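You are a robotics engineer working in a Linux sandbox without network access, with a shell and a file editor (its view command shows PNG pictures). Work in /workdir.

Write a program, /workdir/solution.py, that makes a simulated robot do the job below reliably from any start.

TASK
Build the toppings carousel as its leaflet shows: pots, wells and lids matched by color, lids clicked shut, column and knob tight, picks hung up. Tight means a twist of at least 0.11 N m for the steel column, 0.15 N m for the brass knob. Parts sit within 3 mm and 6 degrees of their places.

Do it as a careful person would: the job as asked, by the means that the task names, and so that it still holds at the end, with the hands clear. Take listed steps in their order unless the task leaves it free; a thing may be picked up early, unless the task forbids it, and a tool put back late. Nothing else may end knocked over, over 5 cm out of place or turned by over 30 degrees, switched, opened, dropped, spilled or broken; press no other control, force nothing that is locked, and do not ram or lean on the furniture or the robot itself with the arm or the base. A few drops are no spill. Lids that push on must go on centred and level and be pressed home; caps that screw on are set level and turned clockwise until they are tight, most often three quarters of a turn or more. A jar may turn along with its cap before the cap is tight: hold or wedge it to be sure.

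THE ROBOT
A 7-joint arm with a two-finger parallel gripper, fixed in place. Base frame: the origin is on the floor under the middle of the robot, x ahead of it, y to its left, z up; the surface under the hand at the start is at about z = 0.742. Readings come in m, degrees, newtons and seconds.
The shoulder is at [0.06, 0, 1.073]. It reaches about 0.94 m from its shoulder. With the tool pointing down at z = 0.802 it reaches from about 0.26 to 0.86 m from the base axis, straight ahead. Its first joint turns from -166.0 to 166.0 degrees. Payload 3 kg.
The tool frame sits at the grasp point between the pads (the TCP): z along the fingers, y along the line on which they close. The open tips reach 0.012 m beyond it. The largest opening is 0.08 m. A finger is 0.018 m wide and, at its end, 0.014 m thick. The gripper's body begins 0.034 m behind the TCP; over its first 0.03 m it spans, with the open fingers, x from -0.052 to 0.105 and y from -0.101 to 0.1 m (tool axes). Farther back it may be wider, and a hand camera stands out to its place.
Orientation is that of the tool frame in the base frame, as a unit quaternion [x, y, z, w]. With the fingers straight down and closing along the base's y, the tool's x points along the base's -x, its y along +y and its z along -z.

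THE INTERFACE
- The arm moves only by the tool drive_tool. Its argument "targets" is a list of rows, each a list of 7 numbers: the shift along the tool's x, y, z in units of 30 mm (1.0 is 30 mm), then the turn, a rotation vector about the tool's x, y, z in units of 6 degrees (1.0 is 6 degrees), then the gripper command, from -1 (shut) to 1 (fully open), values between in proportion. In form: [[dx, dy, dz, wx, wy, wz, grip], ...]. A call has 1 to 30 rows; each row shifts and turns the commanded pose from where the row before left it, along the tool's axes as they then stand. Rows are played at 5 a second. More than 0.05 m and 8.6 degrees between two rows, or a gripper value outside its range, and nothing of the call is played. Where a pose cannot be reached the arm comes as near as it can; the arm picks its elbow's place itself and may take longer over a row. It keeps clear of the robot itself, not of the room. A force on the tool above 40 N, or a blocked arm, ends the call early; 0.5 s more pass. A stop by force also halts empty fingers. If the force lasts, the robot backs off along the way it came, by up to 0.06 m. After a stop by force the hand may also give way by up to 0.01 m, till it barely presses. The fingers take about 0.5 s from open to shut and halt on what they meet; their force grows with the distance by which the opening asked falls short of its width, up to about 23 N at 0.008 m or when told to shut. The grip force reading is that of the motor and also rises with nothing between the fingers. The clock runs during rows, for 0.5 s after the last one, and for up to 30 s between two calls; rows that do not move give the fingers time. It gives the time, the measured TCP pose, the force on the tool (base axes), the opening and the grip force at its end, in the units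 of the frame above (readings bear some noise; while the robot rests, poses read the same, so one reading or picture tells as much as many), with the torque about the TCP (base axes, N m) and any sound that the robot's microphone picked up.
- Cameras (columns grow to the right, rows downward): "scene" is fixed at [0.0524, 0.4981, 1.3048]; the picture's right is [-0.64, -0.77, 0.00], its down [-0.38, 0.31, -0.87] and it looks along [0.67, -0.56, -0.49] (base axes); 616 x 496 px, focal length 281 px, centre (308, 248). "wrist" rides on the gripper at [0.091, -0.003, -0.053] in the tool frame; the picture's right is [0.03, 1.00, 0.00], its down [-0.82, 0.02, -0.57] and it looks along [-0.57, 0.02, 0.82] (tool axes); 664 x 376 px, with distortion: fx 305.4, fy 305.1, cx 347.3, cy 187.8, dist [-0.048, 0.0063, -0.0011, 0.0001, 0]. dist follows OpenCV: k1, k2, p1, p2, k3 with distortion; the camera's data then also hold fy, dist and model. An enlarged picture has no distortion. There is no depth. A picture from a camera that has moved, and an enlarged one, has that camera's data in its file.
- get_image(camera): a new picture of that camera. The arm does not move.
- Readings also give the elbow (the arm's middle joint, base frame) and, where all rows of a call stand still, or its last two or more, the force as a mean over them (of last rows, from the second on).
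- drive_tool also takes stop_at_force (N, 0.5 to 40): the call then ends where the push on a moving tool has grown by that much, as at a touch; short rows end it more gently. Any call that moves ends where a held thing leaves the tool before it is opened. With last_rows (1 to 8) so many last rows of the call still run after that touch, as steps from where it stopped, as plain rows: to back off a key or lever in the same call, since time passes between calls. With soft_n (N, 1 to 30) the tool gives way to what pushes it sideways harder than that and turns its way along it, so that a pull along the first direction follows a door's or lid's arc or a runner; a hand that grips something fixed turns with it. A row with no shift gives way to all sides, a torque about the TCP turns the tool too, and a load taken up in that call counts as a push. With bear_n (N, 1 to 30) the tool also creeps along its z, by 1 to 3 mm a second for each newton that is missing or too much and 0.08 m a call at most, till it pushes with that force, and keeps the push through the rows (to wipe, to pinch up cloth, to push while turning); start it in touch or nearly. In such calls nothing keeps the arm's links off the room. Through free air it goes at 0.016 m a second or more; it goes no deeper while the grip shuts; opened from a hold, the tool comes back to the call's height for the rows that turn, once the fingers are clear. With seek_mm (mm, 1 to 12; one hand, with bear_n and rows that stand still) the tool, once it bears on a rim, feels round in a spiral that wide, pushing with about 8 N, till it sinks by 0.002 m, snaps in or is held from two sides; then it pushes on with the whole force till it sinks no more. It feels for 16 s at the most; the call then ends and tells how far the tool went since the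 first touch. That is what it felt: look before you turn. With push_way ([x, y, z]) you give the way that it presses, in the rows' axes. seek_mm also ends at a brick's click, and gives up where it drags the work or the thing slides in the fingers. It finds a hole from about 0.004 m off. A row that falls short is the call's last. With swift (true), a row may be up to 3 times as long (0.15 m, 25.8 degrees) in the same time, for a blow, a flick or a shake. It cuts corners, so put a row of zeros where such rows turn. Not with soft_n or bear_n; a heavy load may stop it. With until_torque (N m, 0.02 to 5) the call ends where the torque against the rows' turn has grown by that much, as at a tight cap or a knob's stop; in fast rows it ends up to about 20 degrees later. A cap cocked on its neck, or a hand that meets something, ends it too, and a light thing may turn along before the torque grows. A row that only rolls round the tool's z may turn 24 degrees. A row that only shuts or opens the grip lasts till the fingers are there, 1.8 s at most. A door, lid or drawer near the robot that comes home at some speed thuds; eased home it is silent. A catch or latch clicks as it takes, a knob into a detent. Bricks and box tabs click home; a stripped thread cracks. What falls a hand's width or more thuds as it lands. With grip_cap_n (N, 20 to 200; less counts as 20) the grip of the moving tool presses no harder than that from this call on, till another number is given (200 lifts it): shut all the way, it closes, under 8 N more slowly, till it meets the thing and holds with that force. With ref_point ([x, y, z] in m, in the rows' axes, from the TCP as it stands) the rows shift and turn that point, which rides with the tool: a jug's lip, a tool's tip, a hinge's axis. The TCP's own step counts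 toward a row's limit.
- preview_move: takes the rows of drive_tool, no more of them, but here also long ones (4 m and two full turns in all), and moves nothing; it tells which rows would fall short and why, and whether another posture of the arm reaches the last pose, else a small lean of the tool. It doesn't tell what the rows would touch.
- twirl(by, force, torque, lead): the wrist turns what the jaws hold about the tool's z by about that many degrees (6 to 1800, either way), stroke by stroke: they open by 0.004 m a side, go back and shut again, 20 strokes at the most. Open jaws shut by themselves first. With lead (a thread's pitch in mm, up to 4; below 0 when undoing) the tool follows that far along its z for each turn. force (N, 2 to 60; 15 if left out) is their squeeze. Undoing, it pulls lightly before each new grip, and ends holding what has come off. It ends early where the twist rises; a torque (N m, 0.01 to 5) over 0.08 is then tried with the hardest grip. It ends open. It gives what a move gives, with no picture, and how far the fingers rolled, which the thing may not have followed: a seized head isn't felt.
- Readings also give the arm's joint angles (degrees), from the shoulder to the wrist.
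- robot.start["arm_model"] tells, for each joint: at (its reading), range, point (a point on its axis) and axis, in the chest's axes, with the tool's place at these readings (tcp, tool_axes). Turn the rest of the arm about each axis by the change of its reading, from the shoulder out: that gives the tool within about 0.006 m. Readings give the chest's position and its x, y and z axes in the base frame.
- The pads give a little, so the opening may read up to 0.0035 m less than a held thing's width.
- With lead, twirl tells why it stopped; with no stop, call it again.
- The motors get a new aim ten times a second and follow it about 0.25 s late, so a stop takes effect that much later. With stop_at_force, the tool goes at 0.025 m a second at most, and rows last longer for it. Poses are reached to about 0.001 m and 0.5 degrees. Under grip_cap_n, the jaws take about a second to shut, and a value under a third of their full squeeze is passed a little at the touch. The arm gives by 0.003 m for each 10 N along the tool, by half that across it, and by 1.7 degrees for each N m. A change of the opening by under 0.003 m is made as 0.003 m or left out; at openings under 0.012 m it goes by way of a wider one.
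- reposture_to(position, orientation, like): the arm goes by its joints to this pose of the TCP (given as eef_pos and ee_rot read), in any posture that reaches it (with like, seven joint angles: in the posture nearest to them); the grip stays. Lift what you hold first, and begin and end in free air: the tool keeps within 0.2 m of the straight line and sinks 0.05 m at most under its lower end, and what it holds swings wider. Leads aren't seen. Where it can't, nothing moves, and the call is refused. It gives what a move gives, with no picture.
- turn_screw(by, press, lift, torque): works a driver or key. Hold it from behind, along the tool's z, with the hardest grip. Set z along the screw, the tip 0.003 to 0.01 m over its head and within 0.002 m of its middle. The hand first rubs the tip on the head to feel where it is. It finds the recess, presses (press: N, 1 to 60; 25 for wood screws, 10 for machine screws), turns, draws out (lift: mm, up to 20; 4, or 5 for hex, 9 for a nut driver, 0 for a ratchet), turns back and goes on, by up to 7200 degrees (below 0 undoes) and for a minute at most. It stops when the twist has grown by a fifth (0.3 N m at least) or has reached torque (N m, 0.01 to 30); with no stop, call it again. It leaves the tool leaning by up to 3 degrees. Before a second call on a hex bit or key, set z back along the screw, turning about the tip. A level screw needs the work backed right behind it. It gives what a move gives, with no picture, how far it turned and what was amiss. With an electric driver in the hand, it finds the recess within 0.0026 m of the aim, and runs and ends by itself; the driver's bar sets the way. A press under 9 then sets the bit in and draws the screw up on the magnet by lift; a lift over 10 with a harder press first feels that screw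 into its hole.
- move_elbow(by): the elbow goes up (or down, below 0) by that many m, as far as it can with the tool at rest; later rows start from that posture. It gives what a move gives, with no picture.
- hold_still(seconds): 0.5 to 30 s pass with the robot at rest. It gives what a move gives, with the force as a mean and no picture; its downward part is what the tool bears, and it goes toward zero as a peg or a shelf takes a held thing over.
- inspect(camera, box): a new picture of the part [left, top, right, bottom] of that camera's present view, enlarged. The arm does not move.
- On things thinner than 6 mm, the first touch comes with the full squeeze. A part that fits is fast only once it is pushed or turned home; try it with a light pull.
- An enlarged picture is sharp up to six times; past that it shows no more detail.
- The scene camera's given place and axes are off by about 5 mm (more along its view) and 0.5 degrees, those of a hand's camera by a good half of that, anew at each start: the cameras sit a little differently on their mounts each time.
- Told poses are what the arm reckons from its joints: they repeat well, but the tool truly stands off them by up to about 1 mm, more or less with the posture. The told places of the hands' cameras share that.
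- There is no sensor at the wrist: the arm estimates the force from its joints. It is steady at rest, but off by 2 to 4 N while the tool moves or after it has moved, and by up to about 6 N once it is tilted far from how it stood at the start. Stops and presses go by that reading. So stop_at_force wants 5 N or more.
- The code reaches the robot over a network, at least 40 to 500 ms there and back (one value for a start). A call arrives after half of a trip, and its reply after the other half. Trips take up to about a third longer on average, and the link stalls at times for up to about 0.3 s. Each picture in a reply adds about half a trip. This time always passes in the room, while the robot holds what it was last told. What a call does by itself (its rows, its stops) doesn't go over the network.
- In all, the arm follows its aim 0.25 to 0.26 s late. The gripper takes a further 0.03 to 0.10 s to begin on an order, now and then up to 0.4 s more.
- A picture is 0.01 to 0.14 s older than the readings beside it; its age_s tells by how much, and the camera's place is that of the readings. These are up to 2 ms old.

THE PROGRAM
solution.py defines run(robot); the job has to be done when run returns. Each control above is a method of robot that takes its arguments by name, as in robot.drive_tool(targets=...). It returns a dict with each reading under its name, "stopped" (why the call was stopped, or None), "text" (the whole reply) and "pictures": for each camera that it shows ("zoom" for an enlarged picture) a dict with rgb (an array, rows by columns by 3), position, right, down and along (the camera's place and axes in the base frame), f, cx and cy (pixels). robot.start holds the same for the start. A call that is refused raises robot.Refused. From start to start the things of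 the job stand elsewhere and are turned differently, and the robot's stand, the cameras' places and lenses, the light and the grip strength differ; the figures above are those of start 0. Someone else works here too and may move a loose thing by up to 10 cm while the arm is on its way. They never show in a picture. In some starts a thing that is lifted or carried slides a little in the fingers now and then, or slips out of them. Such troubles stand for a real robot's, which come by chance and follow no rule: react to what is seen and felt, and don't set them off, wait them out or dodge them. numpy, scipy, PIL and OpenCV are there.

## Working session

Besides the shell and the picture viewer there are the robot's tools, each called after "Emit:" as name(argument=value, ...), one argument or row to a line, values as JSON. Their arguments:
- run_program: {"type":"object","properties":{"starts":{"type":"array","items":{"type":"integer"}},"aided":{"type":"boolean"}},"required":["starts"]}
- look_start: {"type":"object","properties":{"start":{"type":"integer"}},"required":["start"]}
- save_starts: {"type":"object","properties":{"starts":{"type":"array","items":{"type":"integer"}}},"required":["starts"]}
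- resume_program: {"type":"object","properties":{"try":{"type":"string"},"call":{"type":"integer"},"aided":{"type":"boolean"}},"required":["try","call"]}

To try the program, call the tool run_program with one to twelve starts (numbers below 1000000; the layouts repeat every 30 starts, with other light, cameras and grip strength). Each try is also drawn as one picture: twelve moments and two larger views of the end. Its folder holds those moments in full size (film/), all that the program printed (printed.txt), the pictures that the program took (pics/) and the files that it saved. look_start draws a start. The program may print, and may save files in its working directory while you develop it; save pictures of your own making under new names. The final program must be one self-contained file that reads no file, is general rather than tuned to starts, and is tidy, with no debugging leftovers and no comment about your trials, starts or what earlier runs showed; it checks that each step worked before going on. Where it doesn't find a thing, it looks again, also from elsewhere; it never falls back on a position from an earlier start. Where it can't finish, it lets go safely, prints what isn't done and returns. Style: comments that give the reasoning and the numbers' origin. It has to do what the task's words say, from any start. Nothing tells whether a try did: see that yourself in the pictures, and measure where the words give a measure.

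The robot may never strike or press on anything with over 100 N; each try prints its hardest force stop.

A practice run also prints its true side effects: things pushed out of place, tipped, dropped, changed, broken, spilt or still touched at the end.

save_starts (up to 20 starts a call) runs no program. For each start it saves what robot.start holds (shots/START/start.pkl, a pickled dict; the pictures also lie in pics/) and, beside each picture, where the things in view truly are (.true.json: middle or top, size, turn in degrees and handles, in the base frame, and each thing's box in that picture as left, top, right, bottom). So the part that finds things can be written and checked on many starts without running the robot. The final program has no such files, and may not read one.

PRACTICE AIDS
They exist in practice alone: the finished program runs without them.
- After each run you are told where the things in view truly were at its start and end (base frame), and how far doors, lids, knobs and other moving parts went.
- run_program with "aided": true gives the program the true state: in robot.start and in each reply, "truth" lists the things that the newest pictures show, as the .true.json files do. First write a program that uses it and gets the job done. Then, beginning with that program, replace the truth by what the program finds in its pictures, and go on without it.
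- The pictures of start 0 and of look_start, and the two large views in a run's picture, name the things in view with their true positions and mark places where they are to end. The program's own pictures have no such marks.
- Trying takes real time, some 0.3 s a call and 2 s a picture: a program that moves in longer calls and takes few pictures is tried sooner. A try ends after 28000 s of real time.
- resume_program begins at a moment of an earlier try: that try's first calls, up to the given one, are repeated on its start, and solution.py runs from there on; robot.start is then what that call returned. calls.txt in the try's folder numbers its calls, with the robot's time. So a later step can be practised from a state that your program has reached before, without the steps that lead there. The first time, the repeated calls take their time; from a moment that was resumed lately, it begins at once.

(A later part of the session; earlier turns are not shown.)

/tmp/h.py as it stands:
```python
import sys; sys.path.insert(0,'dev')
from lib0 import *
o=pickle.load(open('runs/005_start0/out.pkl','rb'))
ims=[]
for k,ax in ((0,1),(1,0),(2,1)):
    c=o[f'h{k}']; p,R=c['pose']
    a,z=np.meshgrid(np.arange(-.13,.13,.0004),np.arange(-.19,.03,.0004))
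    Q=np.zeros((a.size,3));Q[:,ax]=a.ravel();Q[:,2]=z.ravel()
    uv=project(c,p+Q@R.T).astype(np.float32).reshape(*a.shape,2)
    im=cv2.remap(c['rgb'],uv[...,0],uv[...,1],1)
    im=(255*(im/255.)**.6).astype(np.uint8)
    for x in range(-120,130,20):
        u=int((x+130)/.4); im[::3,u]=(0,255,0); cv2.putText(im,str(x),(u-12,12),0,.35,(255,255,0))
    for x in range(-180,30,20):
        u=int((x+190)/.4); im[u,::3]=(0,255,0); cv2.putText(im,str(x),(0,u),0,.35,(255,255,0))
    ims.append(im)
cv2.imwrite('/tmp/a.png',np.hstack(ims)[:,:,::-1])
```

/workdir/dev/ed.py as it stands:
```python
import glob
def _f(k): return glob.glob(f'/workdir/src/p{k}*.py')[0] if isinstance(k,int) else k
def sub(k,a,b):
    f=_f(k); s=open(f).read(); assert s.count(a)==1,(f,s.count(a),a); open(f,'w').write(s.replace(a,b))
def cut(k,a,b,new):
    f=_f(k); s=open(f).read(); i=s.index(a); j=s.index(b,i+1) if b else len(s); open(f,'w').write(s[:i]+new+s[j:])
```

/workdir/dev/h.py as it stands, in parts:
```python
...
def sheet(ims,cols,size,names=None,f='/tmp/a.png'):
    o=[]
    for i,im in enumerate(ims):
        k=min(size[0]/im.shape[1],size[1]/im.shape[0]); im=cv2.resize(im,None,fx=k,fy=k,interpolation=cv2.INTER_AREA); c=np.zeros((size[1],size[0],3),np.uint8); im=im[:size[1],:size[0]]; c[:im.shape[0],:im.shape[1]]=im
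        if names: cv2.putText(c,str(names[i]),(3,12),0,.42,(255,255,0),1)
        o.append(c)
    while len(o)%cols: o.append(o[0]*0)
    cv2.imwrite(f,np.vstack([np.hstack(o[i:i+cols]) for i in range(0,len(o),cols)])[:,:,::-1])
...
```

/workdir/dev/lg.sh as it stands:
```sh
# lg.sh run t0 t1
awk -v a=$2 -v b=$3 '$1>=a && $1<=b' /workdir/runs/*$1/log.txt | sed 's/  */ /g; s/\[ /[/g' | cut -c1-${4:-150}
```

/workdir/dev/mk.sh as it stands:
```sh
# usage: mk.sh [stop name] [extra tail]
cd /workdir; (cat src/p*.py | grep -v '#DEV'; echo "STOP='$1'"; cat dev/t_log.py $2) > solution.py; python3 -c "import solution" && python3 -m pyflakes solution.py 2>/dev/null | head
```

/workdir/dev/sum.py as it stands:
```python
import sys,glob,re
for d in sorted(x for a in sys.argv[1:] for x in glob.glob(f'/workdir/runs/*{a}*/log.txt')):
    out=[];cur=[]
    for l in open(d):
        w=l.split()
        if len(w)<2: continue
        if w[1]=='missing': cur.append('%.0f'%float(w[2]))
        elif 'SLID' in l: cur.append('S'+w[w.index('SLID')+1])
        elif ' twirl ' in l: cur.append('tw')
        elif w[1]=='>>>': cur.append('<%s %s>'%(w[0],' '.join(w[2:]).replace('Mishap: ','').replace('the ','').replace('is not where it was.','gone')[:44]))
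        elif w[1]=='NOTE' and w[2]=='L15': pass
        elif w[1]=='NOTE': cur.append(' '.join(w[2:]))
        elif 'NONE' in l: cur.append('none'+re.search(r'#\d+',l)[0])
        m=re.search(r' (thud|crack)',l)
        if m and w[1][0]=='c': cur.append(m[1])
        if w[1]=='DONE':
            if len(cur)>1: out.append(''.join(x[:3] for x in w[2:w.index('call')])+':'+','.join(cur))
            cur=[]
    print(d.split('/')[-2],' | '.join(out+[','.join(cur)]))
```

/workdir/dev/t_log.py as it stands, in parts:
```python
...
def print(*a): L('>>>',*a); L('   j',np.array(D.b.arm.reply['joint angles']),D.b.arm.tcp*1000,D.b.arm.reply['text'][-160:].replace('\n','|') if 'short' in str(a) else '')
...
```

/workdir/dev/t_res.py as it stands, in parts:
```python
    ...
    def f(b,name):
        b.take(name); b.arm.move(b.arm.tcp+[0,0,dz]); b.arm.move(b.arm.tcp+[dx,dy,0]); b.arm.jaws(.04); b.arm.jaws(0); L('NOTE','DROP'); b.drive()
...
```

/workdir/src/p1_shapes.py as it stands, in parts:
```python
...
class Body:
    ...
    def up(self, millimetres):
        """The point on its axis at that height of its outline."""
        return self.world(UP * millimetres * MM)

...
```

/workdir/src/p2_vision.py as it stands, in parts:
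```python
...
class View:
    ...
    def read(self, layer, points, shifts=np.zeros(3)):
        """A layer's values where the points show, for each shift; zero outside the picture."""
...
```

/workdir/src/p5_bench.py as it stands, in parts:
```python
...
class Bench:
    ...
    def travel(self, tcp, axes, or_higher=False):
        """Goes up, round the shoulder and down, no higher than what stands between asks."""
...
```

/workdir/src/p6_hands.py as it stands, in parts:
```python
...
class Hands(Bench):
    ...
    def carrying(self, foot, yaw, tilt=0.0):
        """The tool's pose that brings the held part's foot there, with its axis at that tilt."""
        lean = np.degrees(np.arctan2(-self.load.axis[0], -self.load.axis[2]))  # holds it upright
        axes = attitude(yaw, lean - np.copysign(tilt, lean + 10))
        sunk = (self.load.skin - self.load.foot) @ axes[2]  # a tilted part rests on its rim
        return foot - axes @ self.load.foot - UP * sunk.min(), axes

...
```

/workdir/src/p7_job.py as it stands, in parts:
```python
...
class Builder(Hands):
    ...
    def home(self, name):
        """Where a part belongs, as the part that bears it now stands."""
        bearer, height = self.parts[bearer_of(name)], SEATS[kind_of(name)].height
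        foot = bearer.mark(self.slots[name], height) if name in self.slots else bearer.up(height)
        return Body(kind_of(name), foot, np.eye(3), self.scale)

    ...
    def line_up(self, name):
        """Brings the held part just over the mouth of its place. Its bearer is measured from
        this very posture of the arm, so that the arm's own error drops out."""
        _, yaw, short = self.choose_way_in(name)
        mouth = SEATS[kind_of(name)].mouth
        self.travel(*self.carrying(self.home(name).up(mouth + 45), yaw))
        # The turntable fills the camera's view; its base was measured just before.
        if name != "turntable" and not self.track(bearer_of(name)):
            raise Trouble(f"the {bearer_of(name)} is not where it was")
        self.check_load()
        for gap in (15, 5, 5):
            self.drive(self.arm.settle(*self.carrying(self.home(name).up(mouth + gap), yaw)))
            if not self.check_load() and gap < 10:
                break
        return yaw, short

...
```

Emit:
resume_program(
  try="018_start87",
  call=711,
  aided=true,
)

```text
start 87: the program ran to its end; ended at 1669 s after 287 calls; force stops 0; side effects: none; picture: runs/022_start87/film.png
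truly, at the start (base frame, m): carousel base middle [0.662, 0.289, 0.774], turned 5.0 degrees; brass ring middle [0.536, 0.342, 0.746], turned 137.0 degrees; bamboo turntable middle [0.785, 0.474, 0.756], turned -105.0 degrees; pick hanger middle [0.646, 0.163, 0.748], turned 103.0 degrees; red topping pot middle [0.508, 0.526, 0.764], turned 25.0 degrees; blue topping pot middle [0.495, 0.405, 0.764], turned 158.0 degrees; green topping pot middle [0.563, 0.674, 0.764], turned 65.0 degrees; yellow topping pot middle [0.619, 0.564, 0.764], turned 176.0 degrees; purple topping pot middle [0.614, 0.42, 0.764], turned 48.0 degrees; fruit pick middle [0.758, 0.014, 0.786], turned -24.0 degrees; fruit pick middle [0.754, -0.028, 0.786], turned -69.0 degrees; fruit pick middle [0.751, -0.07, 0.786], turned -43.0 degrees; steel column middle [0.869, 0.281, 0.793], turned 54.0 degrees; brass knob middle [0.828, 0.267, 0.752], turned 138.0 degrees; red pot lid middle [0.485, -0.032, 0.747], turned -94.0 degrees; blue pot lid middle [0.619, 0.003, 0.747], turned 33.0 degrees
truly, at the end (base frame, m): bamboo turntable middle [0.662, 0.288, 0.782], turned -99.0 degrees; pick hanger middle [0.662, 0.29, 0.885], turned 135.0 degrees; red topping pot middle [0.607, 0.297, 0.796], turned -107.0 degrees; blue topping pot middle [0.636, 0.238, 0.796], turned -160.0 degrees; green topping pot middle [0.702, 0.248, 0.796], turned -178.0 degrees; yellow topping pot middle [0.712, 0.314, 0.796], turned -109.0 degrees; purple topping pot middle [0.652, 0.344, 0.796], turned 126.0 degrees; fruit pick middle [0.668, 0.27, 0.876], turned -29.0 degrees; fruit pick middle [0.643, 0.295, 0.876], turned -30.0 degrees; fruit pick middle [0.677, 0.303, 0.876], turned 44.0 degrees; steel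 column middle [0.663, 0.289, 0.85], turned -82.0 degrees; brass knob middle [0.663, 0.289, 0.904], turned 40.0 degrees; red pot lid middle [0.607, 0.297, 0.818], turned -64.0 degrees; blue pot lid middle [0.636, 0.238, 0.818], turned 93.0 degrees; green pot lid middle [0.702, 0.248, 0.818], turned 11.0 degrees; yellow pot lid middle [0.712, 0.314, 0.818], turned 179.0 degrees
1668 >>> The carousel is built.
```

```bash
cd /workdir && python3 dev/sum.py 022_ | cut -c1-1500; grep -h -E 'SURVEY|grasp|way' runs/022*/log.txt | sed 's/  */ /g' | cut -c1-110 | uniq | head -30
```

```text
022_start87 firpic:DROP,<1218 it slipped out of fingers.>,-0 | secpic:DROP,<1315 it slipped out of fingers.>,L-28,none#37,<1367 hanger gone>,none#39,<1392 hanger gone>,put-pick88,L-24,none#46,<1445 hanger gone>,put-pick88,L-48,0 | thipic:L-36,DROP,<1539 it slipped out of fingers.>,L-32,S5.5,50,49,S2.0,0 | <1668 The carousel is built.>
1195 grasp 4.7 [25.1 0. ]
1246 SURVEY first pick [749.9 -70.1 784.8] tilt 0 true ([0.751, -0.07, 0.786], 0) #5 #6 #7 #8
1246 SURVEY second pick [753.3 -28.1 784.8] tilt 0 true ([0.754, -0.028, 0.786], 0) #9 #10 #11 #12
1246 SURVEY third pick [622.8 -87.6 745.2] tilt 88 true ([0.623, -0.087, 0.746], 90) #13 #14 #15 #16
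1246 grasp 4.7 [138.2 0. ]
1264 way 4.2 (216, 0)
1293 grasp 4.8 [165.7 0. ]
1344 SURVEY second pick [661.1 -18.7 745.2] tilt 88 true ([0.662, -0.019, 0.746], 90) #30 #31 #32 #33
1344 grasp 0.9 [142.1 -28. ]
1359 way 4.9 (144, 10)
1380 way 5.4 (144, 10)
1412 grasp 8.0 [-60.3 -24. ]
1419 grasp 8.2 [-60.3 -24. ]
1432 way 5.3 (96, 0)
1463 grasp 6.5 [121. -48.]
1469 grasp 6.6 [121. -48.]
1485 way 3.0 (0, 0)
1517 grasp 7.6 [-81.3 -36. ]
1569 SURVEY third pick [568.4 -85.8 745.2] tilt 88 true ([0.57, -0.085, 0.746], 90) #63 #64 #65 #66
1569 grasp 10.6 [-80.3 -32. ]
1589 way 5.7 (96, 0)
```

```bash
cd /workdir && python3 - <<'E'
exec(open('/workdir/dev/ed.py').read())
sub(7,'''        self.travel(*self.carrying(self.home(name).up(mouth + 45), yaw))
''','''        tilt = max(self.slant - 42, 0)  # leaning further, the camera would look past the bearer
        self.travel(*self.carrying(self.home(name).up(mouth + 45), yaw, tilt))
''')
E
bash dev/mk.sh
```

```text
(no output)
```

Emit:
run_program(
  starts=[91,92,95,96,98,101,102,103,104,105,107,108],
  aided=true,
)

```text
start 91: the program ran to its end; ended at 428 s after 216 calls; force stops 0; side effects: none; picture: runs/023_start91/film.png
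truly, at the start (base frame, m): carousel base middle [0.679, 0.043, 0.783], turned -6.0 degrees; brass ring middle [0.47, 0.061, 0.754], turned 126.0 degrees; bamboo turntable middle [0.828, 0.214, 0.764], turned -165.0 degrees; pick hanger middle [0.398, -0.06, 0.756], turned 163.0 degrees; red topping pot middle [0.672, 0.331, 0.773], turned -19.0 degrees; blue topping pot middle [0.659, 0.183, 0.773], turned 103.0 degrees; green topping pot middle [0.441, 0.113, 0.773], turned -19.0 degrees; yellow topping pot middle [0.618, 0.275, 0.773], turned 102.0 degrees; purple topping pot middle [0.512, 0.215, 0.773], turned 57.0 degrees; fruit pick middle [0.774, -0.116, 0.796], turned 171.0 degrees; fruit pick middle [0.773, -0.16, 0.796], turned 14.0 degrees; steel column middle [0.764, -0.037, 0.802], turned 84.0 degrees; brass knob middle [0.812, -0.056, 0.76], turned 57.0 degrees; red pot lid middle [0.568, -0.223, 0.755], turned -127.0 degrees; blue pot lid middle [0.71, -0.113, 0.755], turned -29.0 degrees; green pot lid middle [0.393, -0.222, 0.755], turned 158.0 degrees
truly, at the end (base frame, m): bamboo turntable middle [0.678, 0.043, 0.791], turned 174.0 degrees; pick hanger middle [0.398, -0.06, 0.756], turned 163.0 degrees; red topping pot middle [0.672, 0.331, 0.773], turned -19.0 degrees; blue topping pot middle [0.659, 0.183, 0.773], turned 103.0 degrees; green topping pot middle [0.441, 0.113, 0.773], turned -19.0 degrees; yellow topping pot middle [0.618, 0.275, 0.773], turned 102.0 degrees; purple topping pot middle [0.512, 0.215, 0.773], turned 57.0 degrees; fruit pick middle [0.774, -0.116, 0.796], turned 171.0 degrees; fruit pick middle [0.773, -0.16, 0.796], turned 14.0 degrees; fruit pick middle [0.772, -0.204, 0.796], turned -49.0 degrees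; steel column middle [0.679, 0.043, 0.863], turned 42.0 degrees; brass knob middle [0.691, -0.22, 0.76], turned -155.0 degrees; red pot lid middle [0.568, -0.223, 0.755], turned -127.0 degrees; blue pot lid middle [0.681, -0.145, 0.755], turned -31.0 degrees; green pot lid middle [0.393, -0.222, 0.755], turned 158.0 degrees; yellow pot lid middle [0.53, -0.321, 0.755], turned 67.0 degrees
 428 >>> Not done: column, red pot, blue pot, green pot, yellow pot, purple pot, red lid,

start 92: the program ran to its end; ended at 1171 s after 616 calls; force stops 1, the hardest at 40 N; side effects: none; picture: runs/023_start92/film.png
truly, at the start (base frame, m): carousel base middle [0.597, 0.055, 0.772], turned 77.0 degrees; brass ring middle [0.648, -0.099, 0.741], turned 170.0 degrees; bamboo turntable middle [0.78, 0.284, 0.752], turned -82.0 degrees; pick hanger middle [0.405, -0.036, 0.743], turned 2.0 degrees; red topping pot middle [0.477, 0.44, 0.761], turned 75.0 degrees; blue topping pot middle [0.535, 0.326, 0.761], turned 74.0 degrees; green topping pot middle [0.638, 0.256, 0.761], turned -88.0 degrees; yellow topping pot middle [0.629, 0.359, 0.761], turned 90.0 degrees; purple topping pot middle [0.574, 0.206, 0.761], turned 74.0 degrees; fruit pick middle [0.771, -0.127, 0.785], turned 80.0 degrees; fruit pick middle [0.753, -0.171, 0.785], turned -56.0 degrees; fruit pick middle [0.735, -0.214, 0.785], turned 119.0 degrees; steel column middle [0.827, 0.1, 0.793], turned 71.0 degrees; brass knob middle [0.747, 0.119, 0.747], turned -153.0 degrees; red pot lid middle [0.602, -0.155, 0.742], turned 132.0 degrees; blue pot lid middle [0.733, 0.016, 0.742], turned 63.0 degrees
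truly, at the end (base frame, m): bamboo turntable middle [0.597, 0.054, 0.781], turned -108.0 degrees; pick hanger middle [0.597, 0.056, 0.895], turned 9.0 degrees; red topping pot middle [0.538, 0.074, 0.796], turned 40.0 degrees; blue topping pot middle [0.56, 0.005, 0.796], turned 81.0 degrees; green topping pot middle [0.634, 0.004, 0.796], turned -131.0 degrees; yellow topping pot middle [0.658, 0.075, 0.796], turned 158.0 degrees; purple topping pot middle [0.596, 0.118, 0.796], turned 52.0 degrees; fruit pick middle [0.771, -0.127, 0.785], turned 80.0 degrees; fruit pick middle [0.753, -0.171, 0.785], turned -56.0 degrees; fruit pick middle [0.735, -0.214, 0.785], turned 119.0 degrees; steel column middle [0.598, 0.055, 0.856], turned -93.0 degrees; brass knob middle [0.598, 0.055, 0.917], turned -125.0 degrees; red pot lid middle [0.538, 0.074, 0.821], turned 174.0 degrees; blue pot lid middle [0.56, 0.005, 0.821], turned -22.0 degrees; green pot lid middle [0.634, 0.004, 0.821], turned -136.0 degrees; yellow pot lid middle [0.658, 0.075, 0.821], turned 90.0 degrees
1170 >>> Not done: knob, first pick, second pick, third pick.

start 95: the program ran to its end; ended at 1779 s after 1137 calls; force stops 0; side effects: none; picture: runs/023_start95/film.png
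truly, at the start (base frame, m): carousel base middle [0.718, 0.123, 0.768], turned -75.0 degrees; brass ring middle [0.499, 0.155, 0.738], turned -106.0 degrees; bamboo turntable middle [0.831, 0.318, 0.749], turned -69.0 degrees; pick hanger middle [0.833, -0.255, 0.74], turned -74.0 degrees; red topping pot middle [0.593, 0.4, 0.758], turned -121.0 degrees; blue topping pot middle [0.504, 0.434, 0.758], turned 53.0 degrees; green topping pot middle [0.702, 0.521, 0.758], turned -147.0 degrees; yellow topping pot middle [0.589, 0.202, 0.758], turned 103.0 degrees; purple topping pot middle [0.601, 0.315, 0.758], turned -82.0 degrees; fruit pick middle [0.865, -0.006, 0.782], turned -30.0 degrees; fruit pick middle [0.844, -0.048, 0.782], turned -134.0 degrees; fruit pick middle [0.823, -0.089, 0.782], turned -4.0 degrees; steel column middle [0.771, -0.025, 0.789], turned 90.0 degrees; brass knob middle [0.825, 0.132, 0.744], turned 121.0 degrees; red pot lid middle [0.44, -0.022, 0.739], turned -90.0 degrees; blue pot lid middle [0.522, 0.066, 0.739], turned -10.0 degrees
truly, at the end (base frame, m): bamboo turntable middle [0.722, 0.122, 0.777], turned -85.0 degrees; pick hanger middle [0.723, 0.123, 0.891], turned -40.0 degrees; red topping pot middle [0.662, 0.118, 0.793], turned 160.0 degrees; blue topping pot middle [0.708, 0.064, 0.793], turned 62.0 degrees; green topping pot middle [0.776, 0.091, 0.793], turned -73.0 degrees; yellow topping pot middle [0.769, 0.164, 0.793], turned 147.0 degrees; purple topping pot middle [0.698, 0.179, 0.793], turned 26.0 degrees; fruit pick middle [0.714, 0.145, 0.881], turned 58.0 degrees; fruit pick middle [0.708, 0.105, 0.881], turned -143.0 degrees; fruit pick middle [0.745, 0.118, 0.881], turned 157.0 degrees; steel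 column middle [0.723, 0.123, 0.852], turned -28.0 degrees; brass knob middle [0.723, 0.123, 0.911], turned -3.0 degrees; red pot lid middle [0.662, 0.118, 0.817], turned -156.0 degrees; blue pot lid middle [0.708, 0.064, 0.817], turned 27.0 degrees; green pot lid middle [0.776, 0.091, 0.817], turned -16.0 degrees; yellow pot lid middle [0.769, 0.164, 0.817], turned -47.0 degrees
1778 >>> The carousel is built.

start 96: the program ran to its end; ended at 1134 s after 630 calls; force stops 0; side effects: none; picture: runs/023_start96/film.png
truly, at the start (base frame, m): carousel base middle [0.65, 0.203, 0.775], turned 118.0 degrees; brass ring middle [0.441, -0.042, 0.745], turned 178.0 degrees; bamboo turntable middle [0.762, 0.41, 0.756], turned -82.0 degrees; pick hanger middle [0.716, -0.13, 0.747], turned -27.0 degrees; red topping pot middle [0.612, 0.488, 0.765], turned 131.0 degrees; blue topping pot middle [0.554, 0.367, 0.765], turned 106.0 degrees; green topping pot middle [0.416, 0.349, 0.765], turned 8.0 degrees; yellow topping pot middle [0.563, 0.543, 0.765], turned -176.0 degrees; purple topping pot middle [0.468, 0.292, 0.765], turned 72.0 degrees; fruit pick middle [0.783, -0.034, 0.789], turned -5.0 degrees; fruit pick middle [0.797, -0.078, 0.789], turned 155.0 degrees; fruit pick middle [0.812, -0.121, 0.789], turned -153.0 degrees; steel column middle [0.792, 0.15, 0.796], turned 99.0 degrees; brass knob middle [0.812, 0.233, 0.752], turned 101.0 degrees; red pot lid middle [0.457, 0.107, 0.746], turned 115.0 degrees; blue pot lid middle [0.487, 0.024, 0.746], turned 49.0 degrees
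truly, at the end (base frame, m): bamboo turntable middle [0.65, 0.202, 0.784], turned -98.0 degrees; pick hanger middle [0.65, 0.203, 0.897], turned 3.0 degrees; red topping pot middle [0.589, 0.212, 0.8], turned 79.0 degrees; blue topping pot middle [0.623, 0.148, 0.8], turned 100.0 degrees; green topping pot middle [0.694, 0.16, 0.8], turned 49.0 degrees; yellow topping pot middle [0.705, 0.231, 0.8], turned -121.0 degrees; purple topping pot middle [0.64, 0.263, 0.8], turned -172.0 degrees; fruit pick middle [0.783, -0.034, 0.789], turned -5.0 degrees; fruit pick middle [0.797, -0.078, 0.789], turned 155.0 degrees; fruit pick middle [0.812, -0.121, 0.789], turned -153.0 degrees; steel column middle [0.65, 0.203, 0.858], turned 125.0 degrees; brass knob middle [0.65, 0.203, 0.918], turned -148.0 degrees; red pot lid middle [0.589, 0.212, 0.824], turned 115.0 degrees; blue pot lid middle [0.623, 0.148, 0.824], turned 61.0 degrees; green pot lid middle [0.694, 0.16, 0.824], turned -1.0 degrees; yellow pot lid middle [0.705, 0.231, 0.824], turned -155.0 degrees
1134 >>> Not done: knob, first pick, second pick, third pick.

start 98: the program ran to its end; ended at 460 s after 247 calls; force stops 0; side effects: the hand isn't clear of carousel post; picture: runs/023_start98/film.png
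truly, at the start (base frame, m): carousel base middle [0.338, 0.403, 0.772], turned -128.0 degrees; brass ring middle [0.7, 0.401, 0.744], turned 38.0 degrees; bamboo turntable middle [0.262, 0.817, 0.754], turned -131.0 degrees; pick hanger middle [0.635, 0.313, 0.746], turned 66.0 degrees; red topping pot middle [0.276, 0.608, 0.762], turned 51.0 degrees; blue topping pot middle [0.146, 0.627, 0.762], turned 43.0 degrees; green topping pot middle [0.053, 0.474, 0.762], turned -143.0 degrees; yellow topping pot middle [0.087, 0.704, 0.762], turned -159.0 degrees; purple topping pot middle [0.264, 0.541, 0.762], turned 151.0 degrees; fruit pick middle [0.582, 0.549, 0.785], turned 0.0 degrees; fruit pick middle [0.61, 0.516, 0.785], turned 19.0 degrees; fruit pick middle [0.638, 0.483, 0.785], turned -93.0 degrees; steel column middle [0.523, 0.626, 0.791], turned 175.0 degrees; brass knob middle [0.379, 0.58, 0.75], turned 91.0 degrees; red pot lid middle [0.508, 0.324, 0.745], turned -79.0 degrees; blue pot lid middle [0.333, 0.271, 0.745], turned 20.0 degrees
truly, at the end (base frame, m): bamboo turntable middle [0.337, 0.402, 0.78], turned -156.0 degrees; pick hanger middle [0.635, 0.313, 0.746], turned 66.0 degrees; red topping pot middle [0.276, 0.608, 0.762], turned 51.0 degrees; blue topping pot middle [0.146, 0.627, 0.762], turned 43.0 degrees; green topping pot middle [0.053, 0.474, 0.762], turned -143.0 degrees; yellow topping pot middle [0.087, 0.704, 0.762], turned -159.0 degrees; purple topping pot middle [0.264, 0.541, 0.762], turned 151.0 degrees; fruit pick middle [0.582, 0.549, 0.785], turned 0.0 degrees; fruit pick middle [0.61, 0.516, 0.785], turned 19.0 degrees; fruit pick middle [0.638, 0.483, 0.785], turned -93.0 degrees; steel column middle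 [0.338, 0.403, 0.85], turned 131.0 degrees; brass knob middle [0.379, 0.58, 0.75], turned 91.0 degrees; red pot lid middle [0.508, 0.324, 0.745], turned -79.0 degrees; blue pot lid middle [0.333, 0.271, 0.745], turned 20.0 degrees; green pot lid middle [0.535, 0.417, 0.745], turned -19.0 degrees; yellow pot lid middle [0.58, 0.251, 0.745], turned 99.0 degrees
 459 >>> Not done: column, red pot, blue pot, green pot, yellow pot, purple pot, red lid,

start 101: the program ran to its end; ended at 1289 s after 756 calls; force stops 0; side effects: none; picture: runs/023_start101/film.png
truly, at the start (base frame, m): carousel base middle [0.632, 0.227, 0.78], turned -88.0 degrees; brass ring middle [0.581, -0.054, 0.75], turned 152.0 degrees; bamboo turntable middle [0.719, 0.481, 0.76], turned -59.0 degrees; pick hanger middle [0.508, 0.226, 0.752], turned -1.0 degrees; red topping pot middle [0.493, 0.547, 0.769], turned -91.0 degrees; blue topping pot middle [0.38, 0.374, 0.769], turned 104.0 degrees; green topping pot middle [0.555, 0.382, 0.769], turned -77.0 degrees; yellow topping pot middle [0.585, 0.49, 0.769], turned -61.0 degrees; purple topping pot middle [0.476, 0.391, 0.769], turned 114.0 degrees; fruit pick middle [0.719, 0.07, 0.793], turned -56.0 degrees; fruit pick middle [0.718, 0.024, 0.793], turned -29.0 degrees; fruit pick middle [0.716, -0.021, 0.793], turned 108.0 degrees; steel column middle [0.735, 0.223, 0.8], turned 75.0 degrees; brass knob middle [0.763, 0.314, 0.756], turned -173.0 degrees; red pot lid middle [0.425, 0.166, 0.751], turned 63.0 degrees; blue pot lid middle [0.791, -0.081, 0.751], turned -167.0 degrees
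truly, at the end (base frame, m): bamboo turntable middle [0.633, 0.226, 0.788], turned -54.0 degrees; pick hanger middle [0.632, 0.228, 0.899], turned 8.0 degrees; red topping pot middle [0.583, 0.193, 0.803], turned -151.0 degrees; blue topping pot middle [0.65, 0.17, 0.803], turned -157.0 degrees; green topping pot middle [0.692, 0.227, 0.803], turned -55.0 degrees; yellow topping pot middle [0.651, 0.285, 0.803], turned 57.0 degrees; purple topping pot middle [0.583, 0.262, 0.803], turned 70.0 degrees; fruit pick middle [0.719, 0.07, 0.793], turned -56.0 degrees; fruit pick middle [0.718, 0.024, 0.793], turned -29.0 degrees; fruit pick middle [0.716, -0.021, 0.793], turned 108.0 degrees; steel column middle [0.632, 0.227, 0.861], turned -38.0 degrees; brass knob middle [0.632, 0.227, 0.921], turned -14.0 degrees; red pot lid middle [0.583, 0.193, 0.827], turned 51.0 degrees; blue pot lid middle [0.65, 0.17, 0.827], turned -149.0 degrees; green pot lid middle [0.692, 0.227, 0.827], turned 65.0 degrees; yellow pot lid middle [0.651, 0.285, 0.827], turned 58.0 degrees
1289 >>> Not done: knob, first pick, second pick, third pick.

start 102: the program ran to its end; ended at 1462 s after 816 calls; force stops 0; side effects: none; picture: runs/023_start102/film.png
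truly, at the start (base frame, m): carousel base middle [0.482, 0.288, 0.772], turned 120.0 degrees; brass ring middle [0.531, 0.154, 0.741], turned 28.0 degrees; bamboo turntable middle [0.762, 0.466, 0.752], turned -86.0 degrees; pick hanger middle [0.664, 0.158, 0.744], turned 174.0 degrees; red topping pot middle [0.502, 0.466, 0.761], turned -113.0 degrees; blue topping pot middle [0.317, 0.337, 0.761], turned 146.0 degrees; green topping pot middle [0.606, 0.494, 0.761], turned -81.0 degrees; yellow topping pot middle [0.519, 0.561, 0.761], turned -135.0 degrees; purple topping pot middle [0.53, 0.401, 0.761], turned 87.0 degrees; fruit pick middle [0.734, 0.079, 0.786], turned 45.0 degrees; steel column middle [0.775, 0.243, 0.793], turned 77.0 degrees; brass knob middle [0.698, 0.258, 0.748], turned 49.0 degrees; red pot lid middle [0.444, 0.102, 0.742], turned -18.0 degrees; blue pot lid middle [0.56, -0.08, 0.742], turned -28.0 degrees; green pot lid middle [0.646, 0.26, 0.742], turned -17.0 degrees; yellow pot lid middle [0.458, -0.008, 0.742], turned 138.0 degrees
truly, at the end (base frame, m): bamboo turntable middle [0.56, 0.309, 0.781], turned -73.0 degrees; pick hanger middle [0.561, 0.31, 0.896], turned -152.0 degrees; red topping pot middle [0.501, 0.293, 0.797], turned -115.0 degrees; blue topping pot middle [0.558, 0.248, 0.797], turned -151.0 degrees; green topping pot middle [0.618, 0.289, 0.797], turned 64.0 degrees; yellow topping pot middle [0.598, 0.36, 0.797], turned 44.0 degrees; purple topping pot middle [0.523, 0.362, 0.797], turned -47.0 degrees; fruit pick middle [0.734, 0.079, 0.786], turned 45.0 degrees; fruit pick middle [0.767, 0.046, 0.786], turned -94.0 degrees; fruit pick middle [0.8, 0.012, 0.786], turned -35.0 degrees; steel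 column middle [0.56, 0.311, 0.857], turned -61.0 degrees; brass knob middle [0.56, 0.311, 0.917], turned 112.0 degrees; red pot lid middle [0.501, 0.293, 0.822], turned -90.0 degrees; blue pot lid middle [0.558, 0.248, 0.822], turned 5.0 degrees; green pot lid middle [0.618, 0.289, 0.822], turned 41.0 degrees; yellow pot lid middle [0.598, 0.36, 0.822], turned 175.0 degrees
1461 >>> Not done: knob, first pick, second pick, third pick.

start 103: the program ran to its end; ended at 56 s after 22 calls; force stops 0; side effects: none; picture: runs/023_start103/film.png
truly, at the start (base frame, m): carousel base middle [0.655, 0.046, 0.766], turned 9.0 degrees; brass ring middle [0.656, -0.075, 0.737], turned -97.0 degrees; bamboo turntable middle [0.797, 0.323, 0.747], turned -108.0 degrees; pick hanger middle [0.357, 0.054, 0.739], turned 179.0 degrees; red topping pot middle [0.623, 0.173, 0.756], turned -65.0 degrees; blue topping pot middle [0.509, 0.277, 0.756], turned 98.0 degrees; green topping pot middle [0.478, 0.133, 0.756], turned 64.0 degrees; yellow topping pot middle [0.566, 0.358, 0.756], turned -29.0 degrees; purple topping pot middle [0.381, 0.346, 0.756], turned 80.0 degrees; fruit pick middle [0.709, -0.268, 0.778], turned 121.0 degrees; fruit pick middle [0.686, -0.305, 0.778], turned 41.0 degrees; fruit pick middle [0.664, -0.341, 0.778], turned -79.0 degrees; steel column middle [0.727, -0.137, 0.785], turned 67.0 degrees; brass knob middle [0.799, 0.063, 0.743], turned -42.0 degrees; red pot lid middle [0.384, -0.179, 0.738], turned -167.0 degrees; blue pot lid middle [0.483, 0.043, 0.738], turned -31.0 degrees
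truly, at the end (base frame, m): carousel base middle [0.655, 0.046, 0.766], turned 9.0 degrees; brass ring middle [0.656, -0.075, 0.737], turned -97.0 degrees; bamboo turntable middle [0.797, 0.323, 0.747], turned -108.0 degrees; pick hanger middle [0.357, 0.054, 0.739], turned 179.0 degrees; red topping pot middle [0.623, 0.173, 0.756], turned -65.0 degrees; blue topping pot middle [0.509, 0.277, 0.756], turned 98.0 degrees; green topping pot middle [0.478, 0.133, 0.756], turned 64.0 degrees; yellow topping pot middle [0.566, 0.358, 0.756], turned -29.0 degrees; purple topping pot middle [0.381, 0.346, 0.756], turned 80.0 degrees; fruit pick middle [0.709, -0.268, 0.778], turned 121.0 degrees; fruit pick middle [0.686, -0.305, 0.778], turned 41.0 degrees; fruit pick middle [0.664, -0.341, 0.778], turned -79.0 degrees; steel column middle [0.727, -0.137, 0.785], turned 67.0 degrees; brass knob middle [0.799, 0.063, 0.743], turned -42.0 degrees; red pot lid middle [0.384, -0.179, 0.738], turned -167.0 degrees; blue pot lid middle [0.483, 0.043, 0.738], turned -31.0 degrees
  56 >>> Not done: ring, turntable, column, red pot, blue pot, green pot, yellow pot, purp

start 104: the program ran to its end; ended at 1778 s after 797 calls; force stops 0; side effects: none; picture: runs/023_start104/film.png
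truly, at the start (base frame, m): carousel base middle [0.547, 0.127, 0.778], turned 120.0 degrees; brass ring middle [0.616, -0.162, 0.748], turned -100.0 degrees; bamboo turntable middle [0.79, 0.357, 0.758], turned -52.0 degrees; pick hanger middle [0.567, -0.038, 0.75], turned -132.0 degrees; red topping pot middle [0.503, 0.389, 0.768], turned 78.0 degrees; blue topping pot middle [0.623, 0.413, 0.768], turned 86.0 degrees; green topping pot middle [0.52, 0.241, 0.768], turned -138.0 degrees; yellow topping pot middle [0.506, 0.462, 0.768], turned 99.0 degrees; purple topping pot middle [0.628, 0.274, 0.768], turned 90.0 degrees; fruit pick middle [0.806, -0.043, 0.792], turned 114.0 degrees; fruit pick middle [0.798, -0.088, 0.792], turned -5.0 degrees; fruit pick middle [0.789, -0.133, 0.792], turned 177.0 degrees; steel column middle [0.826, 0.096, 0.799], turned 69.0 degrees; brass knob middle [0.805, 0.232, 0.754], turned -10.0 degrees; red pot lid middle [0.401, -0.016, 0.749], turned 143.0 degrees; blue pot lid middle [0.721, 0.072, 0.749], turned 19.0 degrees
truly, at the end (base frame, m): bamboo turntable middle [0.546, 0.125, 0.787], turned -94.0 degrees; pick hanger middle [0.547, 0.127, 0.9], turned -91.0 degrees; red topping pot middle [0.484, 0.131, 0.803], turned 33.0 degrees; blue topping pot middle [0.523, 0.07, 0.803], turned 130.0 degrees; green topping pot middle [0.593, 0.086, 0.803], turned -65.0 degrees; yellow topping pot middle [0.599, 0.158, 0.803], turned -92.0 degrees; purple topping pot middle [0.531, 0.186, 0.803], turned 124.0 degrees; fruit pick middle [0.523, 0.127, 0.89], turned 70.0 degrees; fruit pick middle [0.559, 0.106, 0.89], turned 74.0 degrees; fruit pick middle [0.558, 0.146, 0.89], turned 128.0 degrees; steel column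 middle [0.547, 0.126, 0.861], turned 141.0 degrees; brass knob middle [0.547, 0.126, 0.92], turned 47.0 degrees; red pot lid middle [0.484, 0.131, 0.827], turned 15.0 degrees; blue pot lid middle [0.523, 0.07, 0.827], turned -24.0 degrees; green pot lid middle [0.593, 0.086, 0.827], turned 158.0 degrees; yellow pot lid middle [0.599, 0.158, 0.827], turned -19.0 degrees
1778 >>> The carousel is built.

start 105: the program ran to its end; ended at 1798 s after 1127 calls; force stops 0; side effects: none; picture: runs/023_start105/film.png
truly, at the start (base frame, m): carousel base middle [0.564, 0.206, 0.769], turned -74.0 degrees; brass ring middle [0.604, -0.099, 0.741], turned 159.0 degrees; bamboo turntable middle [0.737, 0.538, 0.751], turned 4.0 degrees; pick hanger middle [0.564, 0.051, 0.743], turned -163.0 degrees; red topping pot middle [0.579, 0.409, 0.759], turned -138.0 degrees; blue topping pot middle [0.545, 0.486, 0.759], turned 6.0 degrees; green topping pot middle [0.428, 0.408, 0.759], turned 148.0 degrees; yellow topping pot middle [0.403, 0.328, 0.759], turned 171.0 degrees; purple topping pot middle [0.522, 0.36, 0.759], turned -57.0 degrees; fruit pick middle [0.679, -0.053, 0.782], turned 31.0 degrees; fruit pick middle [0.688, -0.095, 0.782], turned 104.0 degrees; fruit pick middle [0.697, -0.137, 0.782], turned 65.0 degrees; steel column middle [0.708, 0.063, 0.788], turned 59.0 degrees; brass knob middle [0.67, 0.247, 0.747], turned 6.0 degrees; red pot lid middle [0.75, 0.128, 0.742], turned 161.0 degrees; blue pot lid middle [0.466, -0.09, 0.742], turned 3.0 degrees
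truly, at the end (base frame, m): bamboo turntable middle [0.565, 0.205, 0.777], turned 2.0 degrees; pick hanger middle [0.564, 0.206, 0.882], turned -140.0 degrees; red topping pot middle [0.566, 0.148, 0.792], turned -162.0 degrees; blue topping pot middle [0.619, 0.189, 0.792], turned 153.0 degrees; green topping pot middle [0.597, 0.252, 0.792], turned -40.0 degrees; yellow topping pot middle [0.528, 0.25, 0.792], turned 121.0 degrees; purple topping pot middle [0.51, 0.185, 0.792], turned -11.0 degrees; fruit pick middle [0.585, 0.209, 0.873], turned 85.0 degrees; fruit pick middle [0.551, 0.221, 0.873], turned -104.0 degrees; fruit pick middle [0.557, 0.185, 0.873], turned 30.0 degrees; steel column middle [0.564, 0.205, 0.846], turned 74.0 degrees; brass knob middle [0.564, 0.205, 0.901], turned 50.0 degrees; red pot lid middle [0.566, 0.148, 0.814], turned 161.0 degrees; blue pot lid middle [0.619, 0.189, 0.814], turned 97.0 degrees; green pot lid middle [0.597, 0.252, 0.814], turned 77.0 degrees; yellow pot lid middle [0.528, 0.25, 0.814], turned -50.0 degrees
1797 >>> Not done: the knob bore only 0.16 N m.

start 107: the program ran to its end; ended at 1364 s after 677 calls; force stops 0; side effects: none; picture: runs/023_start107/film.png
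truly, at the start (base frame, m): carousel base middle [0.538, 0.273, 0.772], turned -103.0 degrees; brass ring middle [0.624, 0.097, 0.742], turned -124.0 degrees; bamboo turntable middle [0.768, 0.498, 0.752], turned -92.0 degrees; pick hanger middle [0.576, -0.149, 0.744], turned 38.0 degrees; red topping pot middle [0.632, 0.399, 0.762], turned 88.0 degrees; blue topping pot middle [0.607, 0.617, 0.762], turned 68.0 degrees; green topping pot middle [0.491, 0.405, 0.762], turned 99.0 degrees; yellow topping pot middle [0.525, 0.494, 0.762], turned -12.0 degrees; purple topping pot middle [0.625, 0.535, 0.762], turned 98.0 degrees; fruit pick middle [0.837, 0.003, 0.786], turned -150.0 degrees; fruit pick middle [0.821, -0.041, 0.786], turned -157.0 degrees; fruit pick middle [0.805, -0.084, 0.786], turned 140.0 degrees; steel column middle [0.766, 0.287, 0.793], turned 141.0 degrees; brass knob middle [0.659, 0.273, 0.748], turned 72.0 degrees; red pot lid middle [0.689, 0.191, 0.742], turned 58.0 degrees; blue pot lid middle [0.333, 0.097, 0.742], turned -70.0 degrees
truly, at the end (base frame, m): bamboo turntable middle [0.574, 0.32, 0.781], turned -99.0 degrees; pick hanger middle [0.574, 0.321, 0.895], turned 113.0 degrees; red topping pot middle [0.512, 0.33, 0.797], turned 41.0 degrees; green topping pot middle [0.617, 0.276, 0.797], turned 143.0 degrees; yellow topping pot middle [0.63, 0.349, 0.797], turned 41.0 degrees; purple topping pot middle [0.563, 0.382, 0.797], turned 161.0 degrees; fruit pick middle [0.837, 0.003, 0.786], turned -150.0 degrees; fruit pick middle [0.821, -0.041, 0.786], turned -157.0 degrees; fruit pick middle [0.805, -0.084, 0.786], turned 140.0 degrees; steel column middle [0.574, 0.321, 0.856], turned 22.0 degrees; brass knob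 middle [0.574, 0.321, 0.917], turned 105.0 degrees; red pot lid middle [0.512, 0.33, 0.821], turned -65.0 degrees; blue pot lid middle [0.546, 0.265, 0.821], turned -90.0 degrees; green pot lid middle [0.617, 0.276, 0.821], turned 147.0 degrees; yellow pot lid middle [0.63, 0.349, 0.821], turned 6.0 degrees; purple pot lid middle [0.563, 0.382, 0.821], turned -175.0 degrees
1364 >>> Not done: knob, first pick, second pick, third pick.

start 108: the program ran to its end; ended at 1245 s after 666 calls; force stops 0; side effects: none; picture: runs/023_start108/film.png
truly, at the start (base frame, m): carousel base middle [0.388, 0.265, 0.783], turned -154.0 degrees; brass ring middle [0.53, 0.133, 0.752], turned -65.0 degrees; bamboo turntable middle [0.484, 0.646, 0.763], turned 50.0 degrees; pick hanger middle [0.555, 0.462, 0.754], turned -44.0 degrees; red topping pot middle [0.303, 0.434, 0.772], turned 53.0 degrees; blue topping pot middle [0.188, 0.627, 0.772], turned -11.0 degrees; green topping pot middle [0.404, 0.511, 0.772], turned 52.0 degrees; yellow topping pot middle [0.297, 0.555, 0.772], turned -146.0 degrees; purple topping pot middle [0.249, 0.496, 0.772], turned -67.0 degrees; fruit pick middle [0.747, 0.434, 0.797], turned 85.0 degrees; fruit pick middle [0.776, 0.396, 0.797], turned 51.0 degrees; fruit pick middle [0.804, 0.358, 0.797], turned -144.0 degrees; steel column middle [0.664, 0.537, 0.804], turned 159.0 degrees; brass knob middle [0.487, 0.434, 0.759], turned -1.0 degrees; red pot lid middle [0.73, 0.208, 0.753], turned -155.0 degrees; blue pot lid middle [0.547, 0.192, 0.753], turned 33.0 degrees
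truly, at the end (base frame, m): bamboo turntable middle [0.389, 0.266, 0.792], turned 28.0 degrees; pick hanger middle [0.387, 0.265, 0.907], turned -55.0 degrees; red topping pot middle [0.417, 0.209, 0.808], turned 49.0 degrees; blue topping pot middle [0.45, 0.276, 0.808], turned 86.0 degrees; green topping pot middle [0.397, 0.328, 0.808], turned -140.0 degrees; yellow topping pot middle [0.332, 0.293, 0.808], turned 155.0 degrees; purple topping pot middle [0.344, 0.221, 0.808], turned -66.0 degrees; fruit pick middle [0.747, 0.434, 0.797], turned 85.0 degrees; fruit pick middle [0.776, 0.396, 0.797], turned 51.0 degrees; fruit pick middle [0.804, 0.358, 0.797], turned -144.0 degrees; steel column middle [0.387, 0.265, 0.868], turned 144.0 degrees; brass knob middle [0.387, 0.265, 0.93], turned -68.0 degrees; red pot lid middle [0.417, 0.209, 0.833], turned -126.0 degrees; blue pot lid middle [0.45, 0.276, 0.833], turned 58.0 degrees; green pot lid middle [0.397, 0.328, 0.833], turned 72.0 degrees; yellow pot lid middle [0.332, 0.293, 0.833], turned 151.0 degrees
1245 >>> Not done: knob, first pick, second pick, third pick.
```

```bash
cd /workdir && python3 dev/sum.py 023_ | sed 's/T-\?0\.0[0-9],//g' | cut -c1-800
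```

```text
023_start101 tur:put-column0,put-hanger0,put-knob0,L12,0 | col:6,caught,tw,tw,T0.15 | grelid:S17.0,1 | yellid:S5.0,1 | purlid:<870 it slipped out of fingers.>,-0 | thud,<998 it slipped out of fingers.>,none#154,none#156,L-48,put-knob98,<1056 it slipped out of fingers.>,L-40,put-knob90,L-48,put-knob12,10,free,6,caught,tw,<1267 out of reach.>,<1274 out of reach.>,<1280 out of reach.>,<1282 out of reach.>,<1285 out of reach.>,<1285 Stopped: knob failed 7 times.>,<1289 Stopped: out of reach.>,<1289 Not done: knob, first pick, second pick, thi>
023_start102 rin:none#4,<121 base gone>,put-ring0,none#7,10 | tur:put-pot0,<204 it slipped out of fingers.>,put-lid0,L22,1 | col:5,caught,tw,tw,T0.19 | purpot:L-28,put-pot90,L-48,put-pot0,-0 | han:27,1 | L12,put-knob0,7,caught,tw,tw,<1435 out of reach.>,<1441 out of reach.>,<1447 out of reach.>,<1449 out of reach.>,<1452 out of reach.>,<1454 out of reach.>,<1457 out of reach.>,<1457 Stopped: knob failed 7 times.>,<1461 Stopped: out of reach.>,<1461 Not done: knob, first pick, second pick, thi>
023_start103 <44 Stopped: base is not to be seen.>,<56 Not done: ring, turntable, column, red pot, >
023_start104 rin:none#1,<121 ring gone>,11 | tur:put-pot0,L12,S1.3,S0.9,16,1 | col:5,caught,tw,tw,T0.11,T0.13 | purpot:S1.3,-0 | kno:7,caught,tw,tw,tw,T0.13,T0.18 | <1778 The carousel is built.>
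023_start105 tur:L30,32,-0 | col:5,caught,tw,T-0.11,T-0.14,tw,tw,T0.10,T0.14 | kno:L12,put-knob0,6,caught,tw,tw,T0.15,T0.11,T0.11,tw,T0.11,T0.16,T0.12,T0.12,T0.11 | <1797 Not done: knob bore only 0.16 N m.>
023_start107 rin:none#4,<130 base gone>,put-ring0,none#7,11 | tur:put-pot0,put-pot0,put-knob0,L30,0 | col:5,caught,tw,tw,T0.28 | redpot:S2.9,S2.5,-0 | redlid:S3.3,1 | S1.2,S1.7,8,caught,tw,tw,<1334 out of reach.>,<1341 out of reach.>,<1347 out of reach.>,<1350 out of reach.>,<1353 out of reach.>,<1356 out of reach.>,<1359 out of reach.>,<1359 Stopped: knob failed 7 times.>,<1364 Stopped: out of reach.>,<1364 Not done: knob, first pick, second pick, thi>
023_start108 tur:put-lid0,1,STALE hanger [45. 69. -2.] | col:L12,put-column0,5,caught,tw,tw,T0.22 | redpot:-0,STALE hanger [45. 69. -2.] | grepot:-0,STALE hanger [45. 69. -2.] | purpot:-0,STALE hanger [45. 69. -2.] | blulid:0,STALE hanger [45. 69. -2.] | yellid:0,STALE hanger [45. 69. -2.] | han:none#129,<1014 hanger gone>,0 | 6,caught,tw,<1218 out of reach.>,<1222 out of reach.>,<1226 out of reach.>,<1229 out of reach.>,<1233 out of reach.>,<1236 out of reach.>,<1240 out of reach.>,<1240 Stopped: knob failed 7 times.>,<1245 Stopped: out of reach.>,<1245 Not done: knob, first pick, second pick, thi>
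023_start91 rin:45,11 | tur:put-lid0,put-column0,L-40,put-knob0,0 | 6,caught,tw,<401 out of reach.>,<408 out of reach.>,<413 out of reach.>,<416 out of reach.>,<419 out of reach.>,<421 out of reach.>,<424 out of reach.>,<424 Stopped: column failed 7 times.>,<428 Stopped: out of reach.>,<428 Not done: column, red pot, blue pot, green p>
023_start92 rin:43,10 | col:4,caught,tw,tw,T0.10,T0.17 | 10,6,caught,tw,tw,<1141 out of reach.>,<1148 out of reach.>,<1154 out of reach.>,<1157 out of reach.>,<1160 out of reach.>,<1163 out of reach.>,<1165 out of reach.>,<1165 Stopped: knob failed 7 times.>,<1170 Stopped: out of reach.>,<1170 Not done: knob, first pick, second pick, thi>
023_start95 rin:33,S2.9,11 | tur:put-knob0,L12,-0 | col:5,caught,tw,tw,T0.19 | blupot:S1.1,S1.3,-0 | yelpot:S4.7,S3.4,0 | blulid:S16.8,14,16,14,15,16,15,15,16,17,16,12,14,10,10,9,<812 blue lid does not go in.>,put-lid0,0 | han:L12,1 | kno:11,8,caught,tw,tw,tw,T0.17,T0.12,T0.22 | secpic:L12,S4.4,50,50,50,50,50,50,50,50,50,50,50,50,50,50,50,<1603 second pick does not go in.>,50,50,50,50,50,50,50,-0 | <1778 The carousel is built.>
023_start96 tur:put-knob0,L12,S3.9,0 | col:S2.4,7,caught,tw,tw,T0.37 | 10,free,10,free,7,caught,tw,tw,<1109 out of reach.>,<1114 out of reach.>,<1120 out of reach.>,<1122 out of reach.>,<1125 out of reach.>,<1127 out of reach.>,<1130 out of reach.>,<1130 Stopped: knob failed 7 times.>,<1134 Stopped: out of reach.>,<1134 Not done: knob, first pick, second pick, thi>
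023_start98 rin:44,43,S2.0,45,45,44,44,44,44,S1.9,45,45,44,12 | tur:none#22,<233 turntable gone>,-0 | S2.5,2,caught,tw,<433 out of reach.>,<438 out of reach.>,<441 out of reach.>,<444 out of reach.>,<448 out of reach.>,<451 out of reach.>,<454 out of reach.>,<454 Stopped: column failed 7 times.>,<459 Stopped: out of reach.>,<459 Not done: column, red pot, blue pot, green p>
```

```bash
cd /workdir && for s in 91 92 96 98 108; do grep -m2 -A1 'out of reach' runs/023_start$s/log.txt | grep ' j ' | sed 's/  */ /g'; done; bash dev/lg.sh 023_start98 330 460 120 | grep -v '>>>' | tail -14; python3 - <<'E'
exec(open('/workdir/dev/h.py').read())
fs=sorted(glob.glob('/workdir/runs/023_start103/pics/*.png')); print([f.split('/')[-1] for f in fs])
sheet([cv2.imread(f)[::-1,::-1,::-1] for f in fs if 'zoom' in f],4,(380,240))
E
```

```text
 401 j [ 68.4 89.2 -92. 105.7 88.8 91.8 118.6] [678.2 42.9 886.8] 
 408 j [ 65.4 98.8 -105.6 104.6 94.9 107.2 118.7] [677.3 42.7 946. ] 
1141 j [ 81.3 89.9 -97.1 121.9 86.2 95.9 118.7] [597.9 55.4 921.9] 
1148 j [ 76.7 98.6 -108.8 119.4 88.3 110.6 118.8] [597.2 55. 981.4] 
1109 j [ 82.1 89.1 -96.1 103.8 87.6 96. 119. ] [650.3 203.6 920.7] 
1114 j [ 77.6 98.6 -110.2 101.9 94.7 111.4 118.6] [650.1 202.3 980.5] 
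 433 j [135.5 55. -79.9 133.8 69.2 60.3 118.7] [338.3 402.6 868.8] 
 438 j [136.4 55.7 -81.5 133.6 69. 61.8 119. ] [338.1 404. 876.8] 
1218 j [-42.5 -55.5 81.9 145.7 62.7 66.4 118.8] [387.1 265. 934.4] 
1222 j [-42.3 -55.4 81.5 145.6 62.3 66.5 118.9] [387. 264.9 936.7] 
 351 NOTE caught
 359 sight column #44 sup 0.84 moved [-0.6 0.6] d185 err[0.3 -0.4 -2.3] tilt 0/0.1 yaw 134.0
 364 sight column #45 sup 0.85 moved [0. 0.5] d152 err[0.8 -0.5 -2.3] tilt 0/0.1 yaw 134.0
 431 c224 twirl [338.1 403.3 868.9] w28.1 F [-1.2 -1. 0.6] 1080.0
 433 j [135.5 55. -79.9 133.8 69.2 60.3 118.7] [338.3 402.6 868.8] 
 438 j [136.4 55.7 -81.5 133.6 69. 61.8 119. ] [338.1 404. 876.8] 
 441 j [136.4 55.7 -81.6 133.6 68.9 61.9 119. ] [338.2 404. 877.6] 
 444 j [136.4 55.7 -81.6 133.6 68.9 61.9 119. ] [338.2 404. 877.7] 
 448 j [136.4 55.7 -81.6 133.6 68.9 61.9 119. ] [338.2 404. 877.7] 
 451 j [136.4 55.7 -81.6 133.6 68.9 61.9 119. ] [338.2 404. 877.6] 
 454 j [136.4 55.7 -81.6 133.6 68.9 61.9 119. ] [338.2 404. 877.6] 
 454 j [136.4 55.7 -81.6 133.6 68.9 61.9 119. ] [338.2 404. 877.6] 
 459 j [136.4 55.7 -81.6 133.6 68.9 61.9 119. ] [338.2 404. 877.7] 
 459 j [136.4 55.7 -81.6 133.6 68.9 61.9 119. ] [338.2 404. 877.7] 
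['000_scene.png', '000_wrist.png', '004_zoom.png', '006_zoom.png', '009_zoom.png', '011_zoom.png', '014_zoom.png', '016_zoom.png', '020_zoom.png', '024_zoom.png']
```

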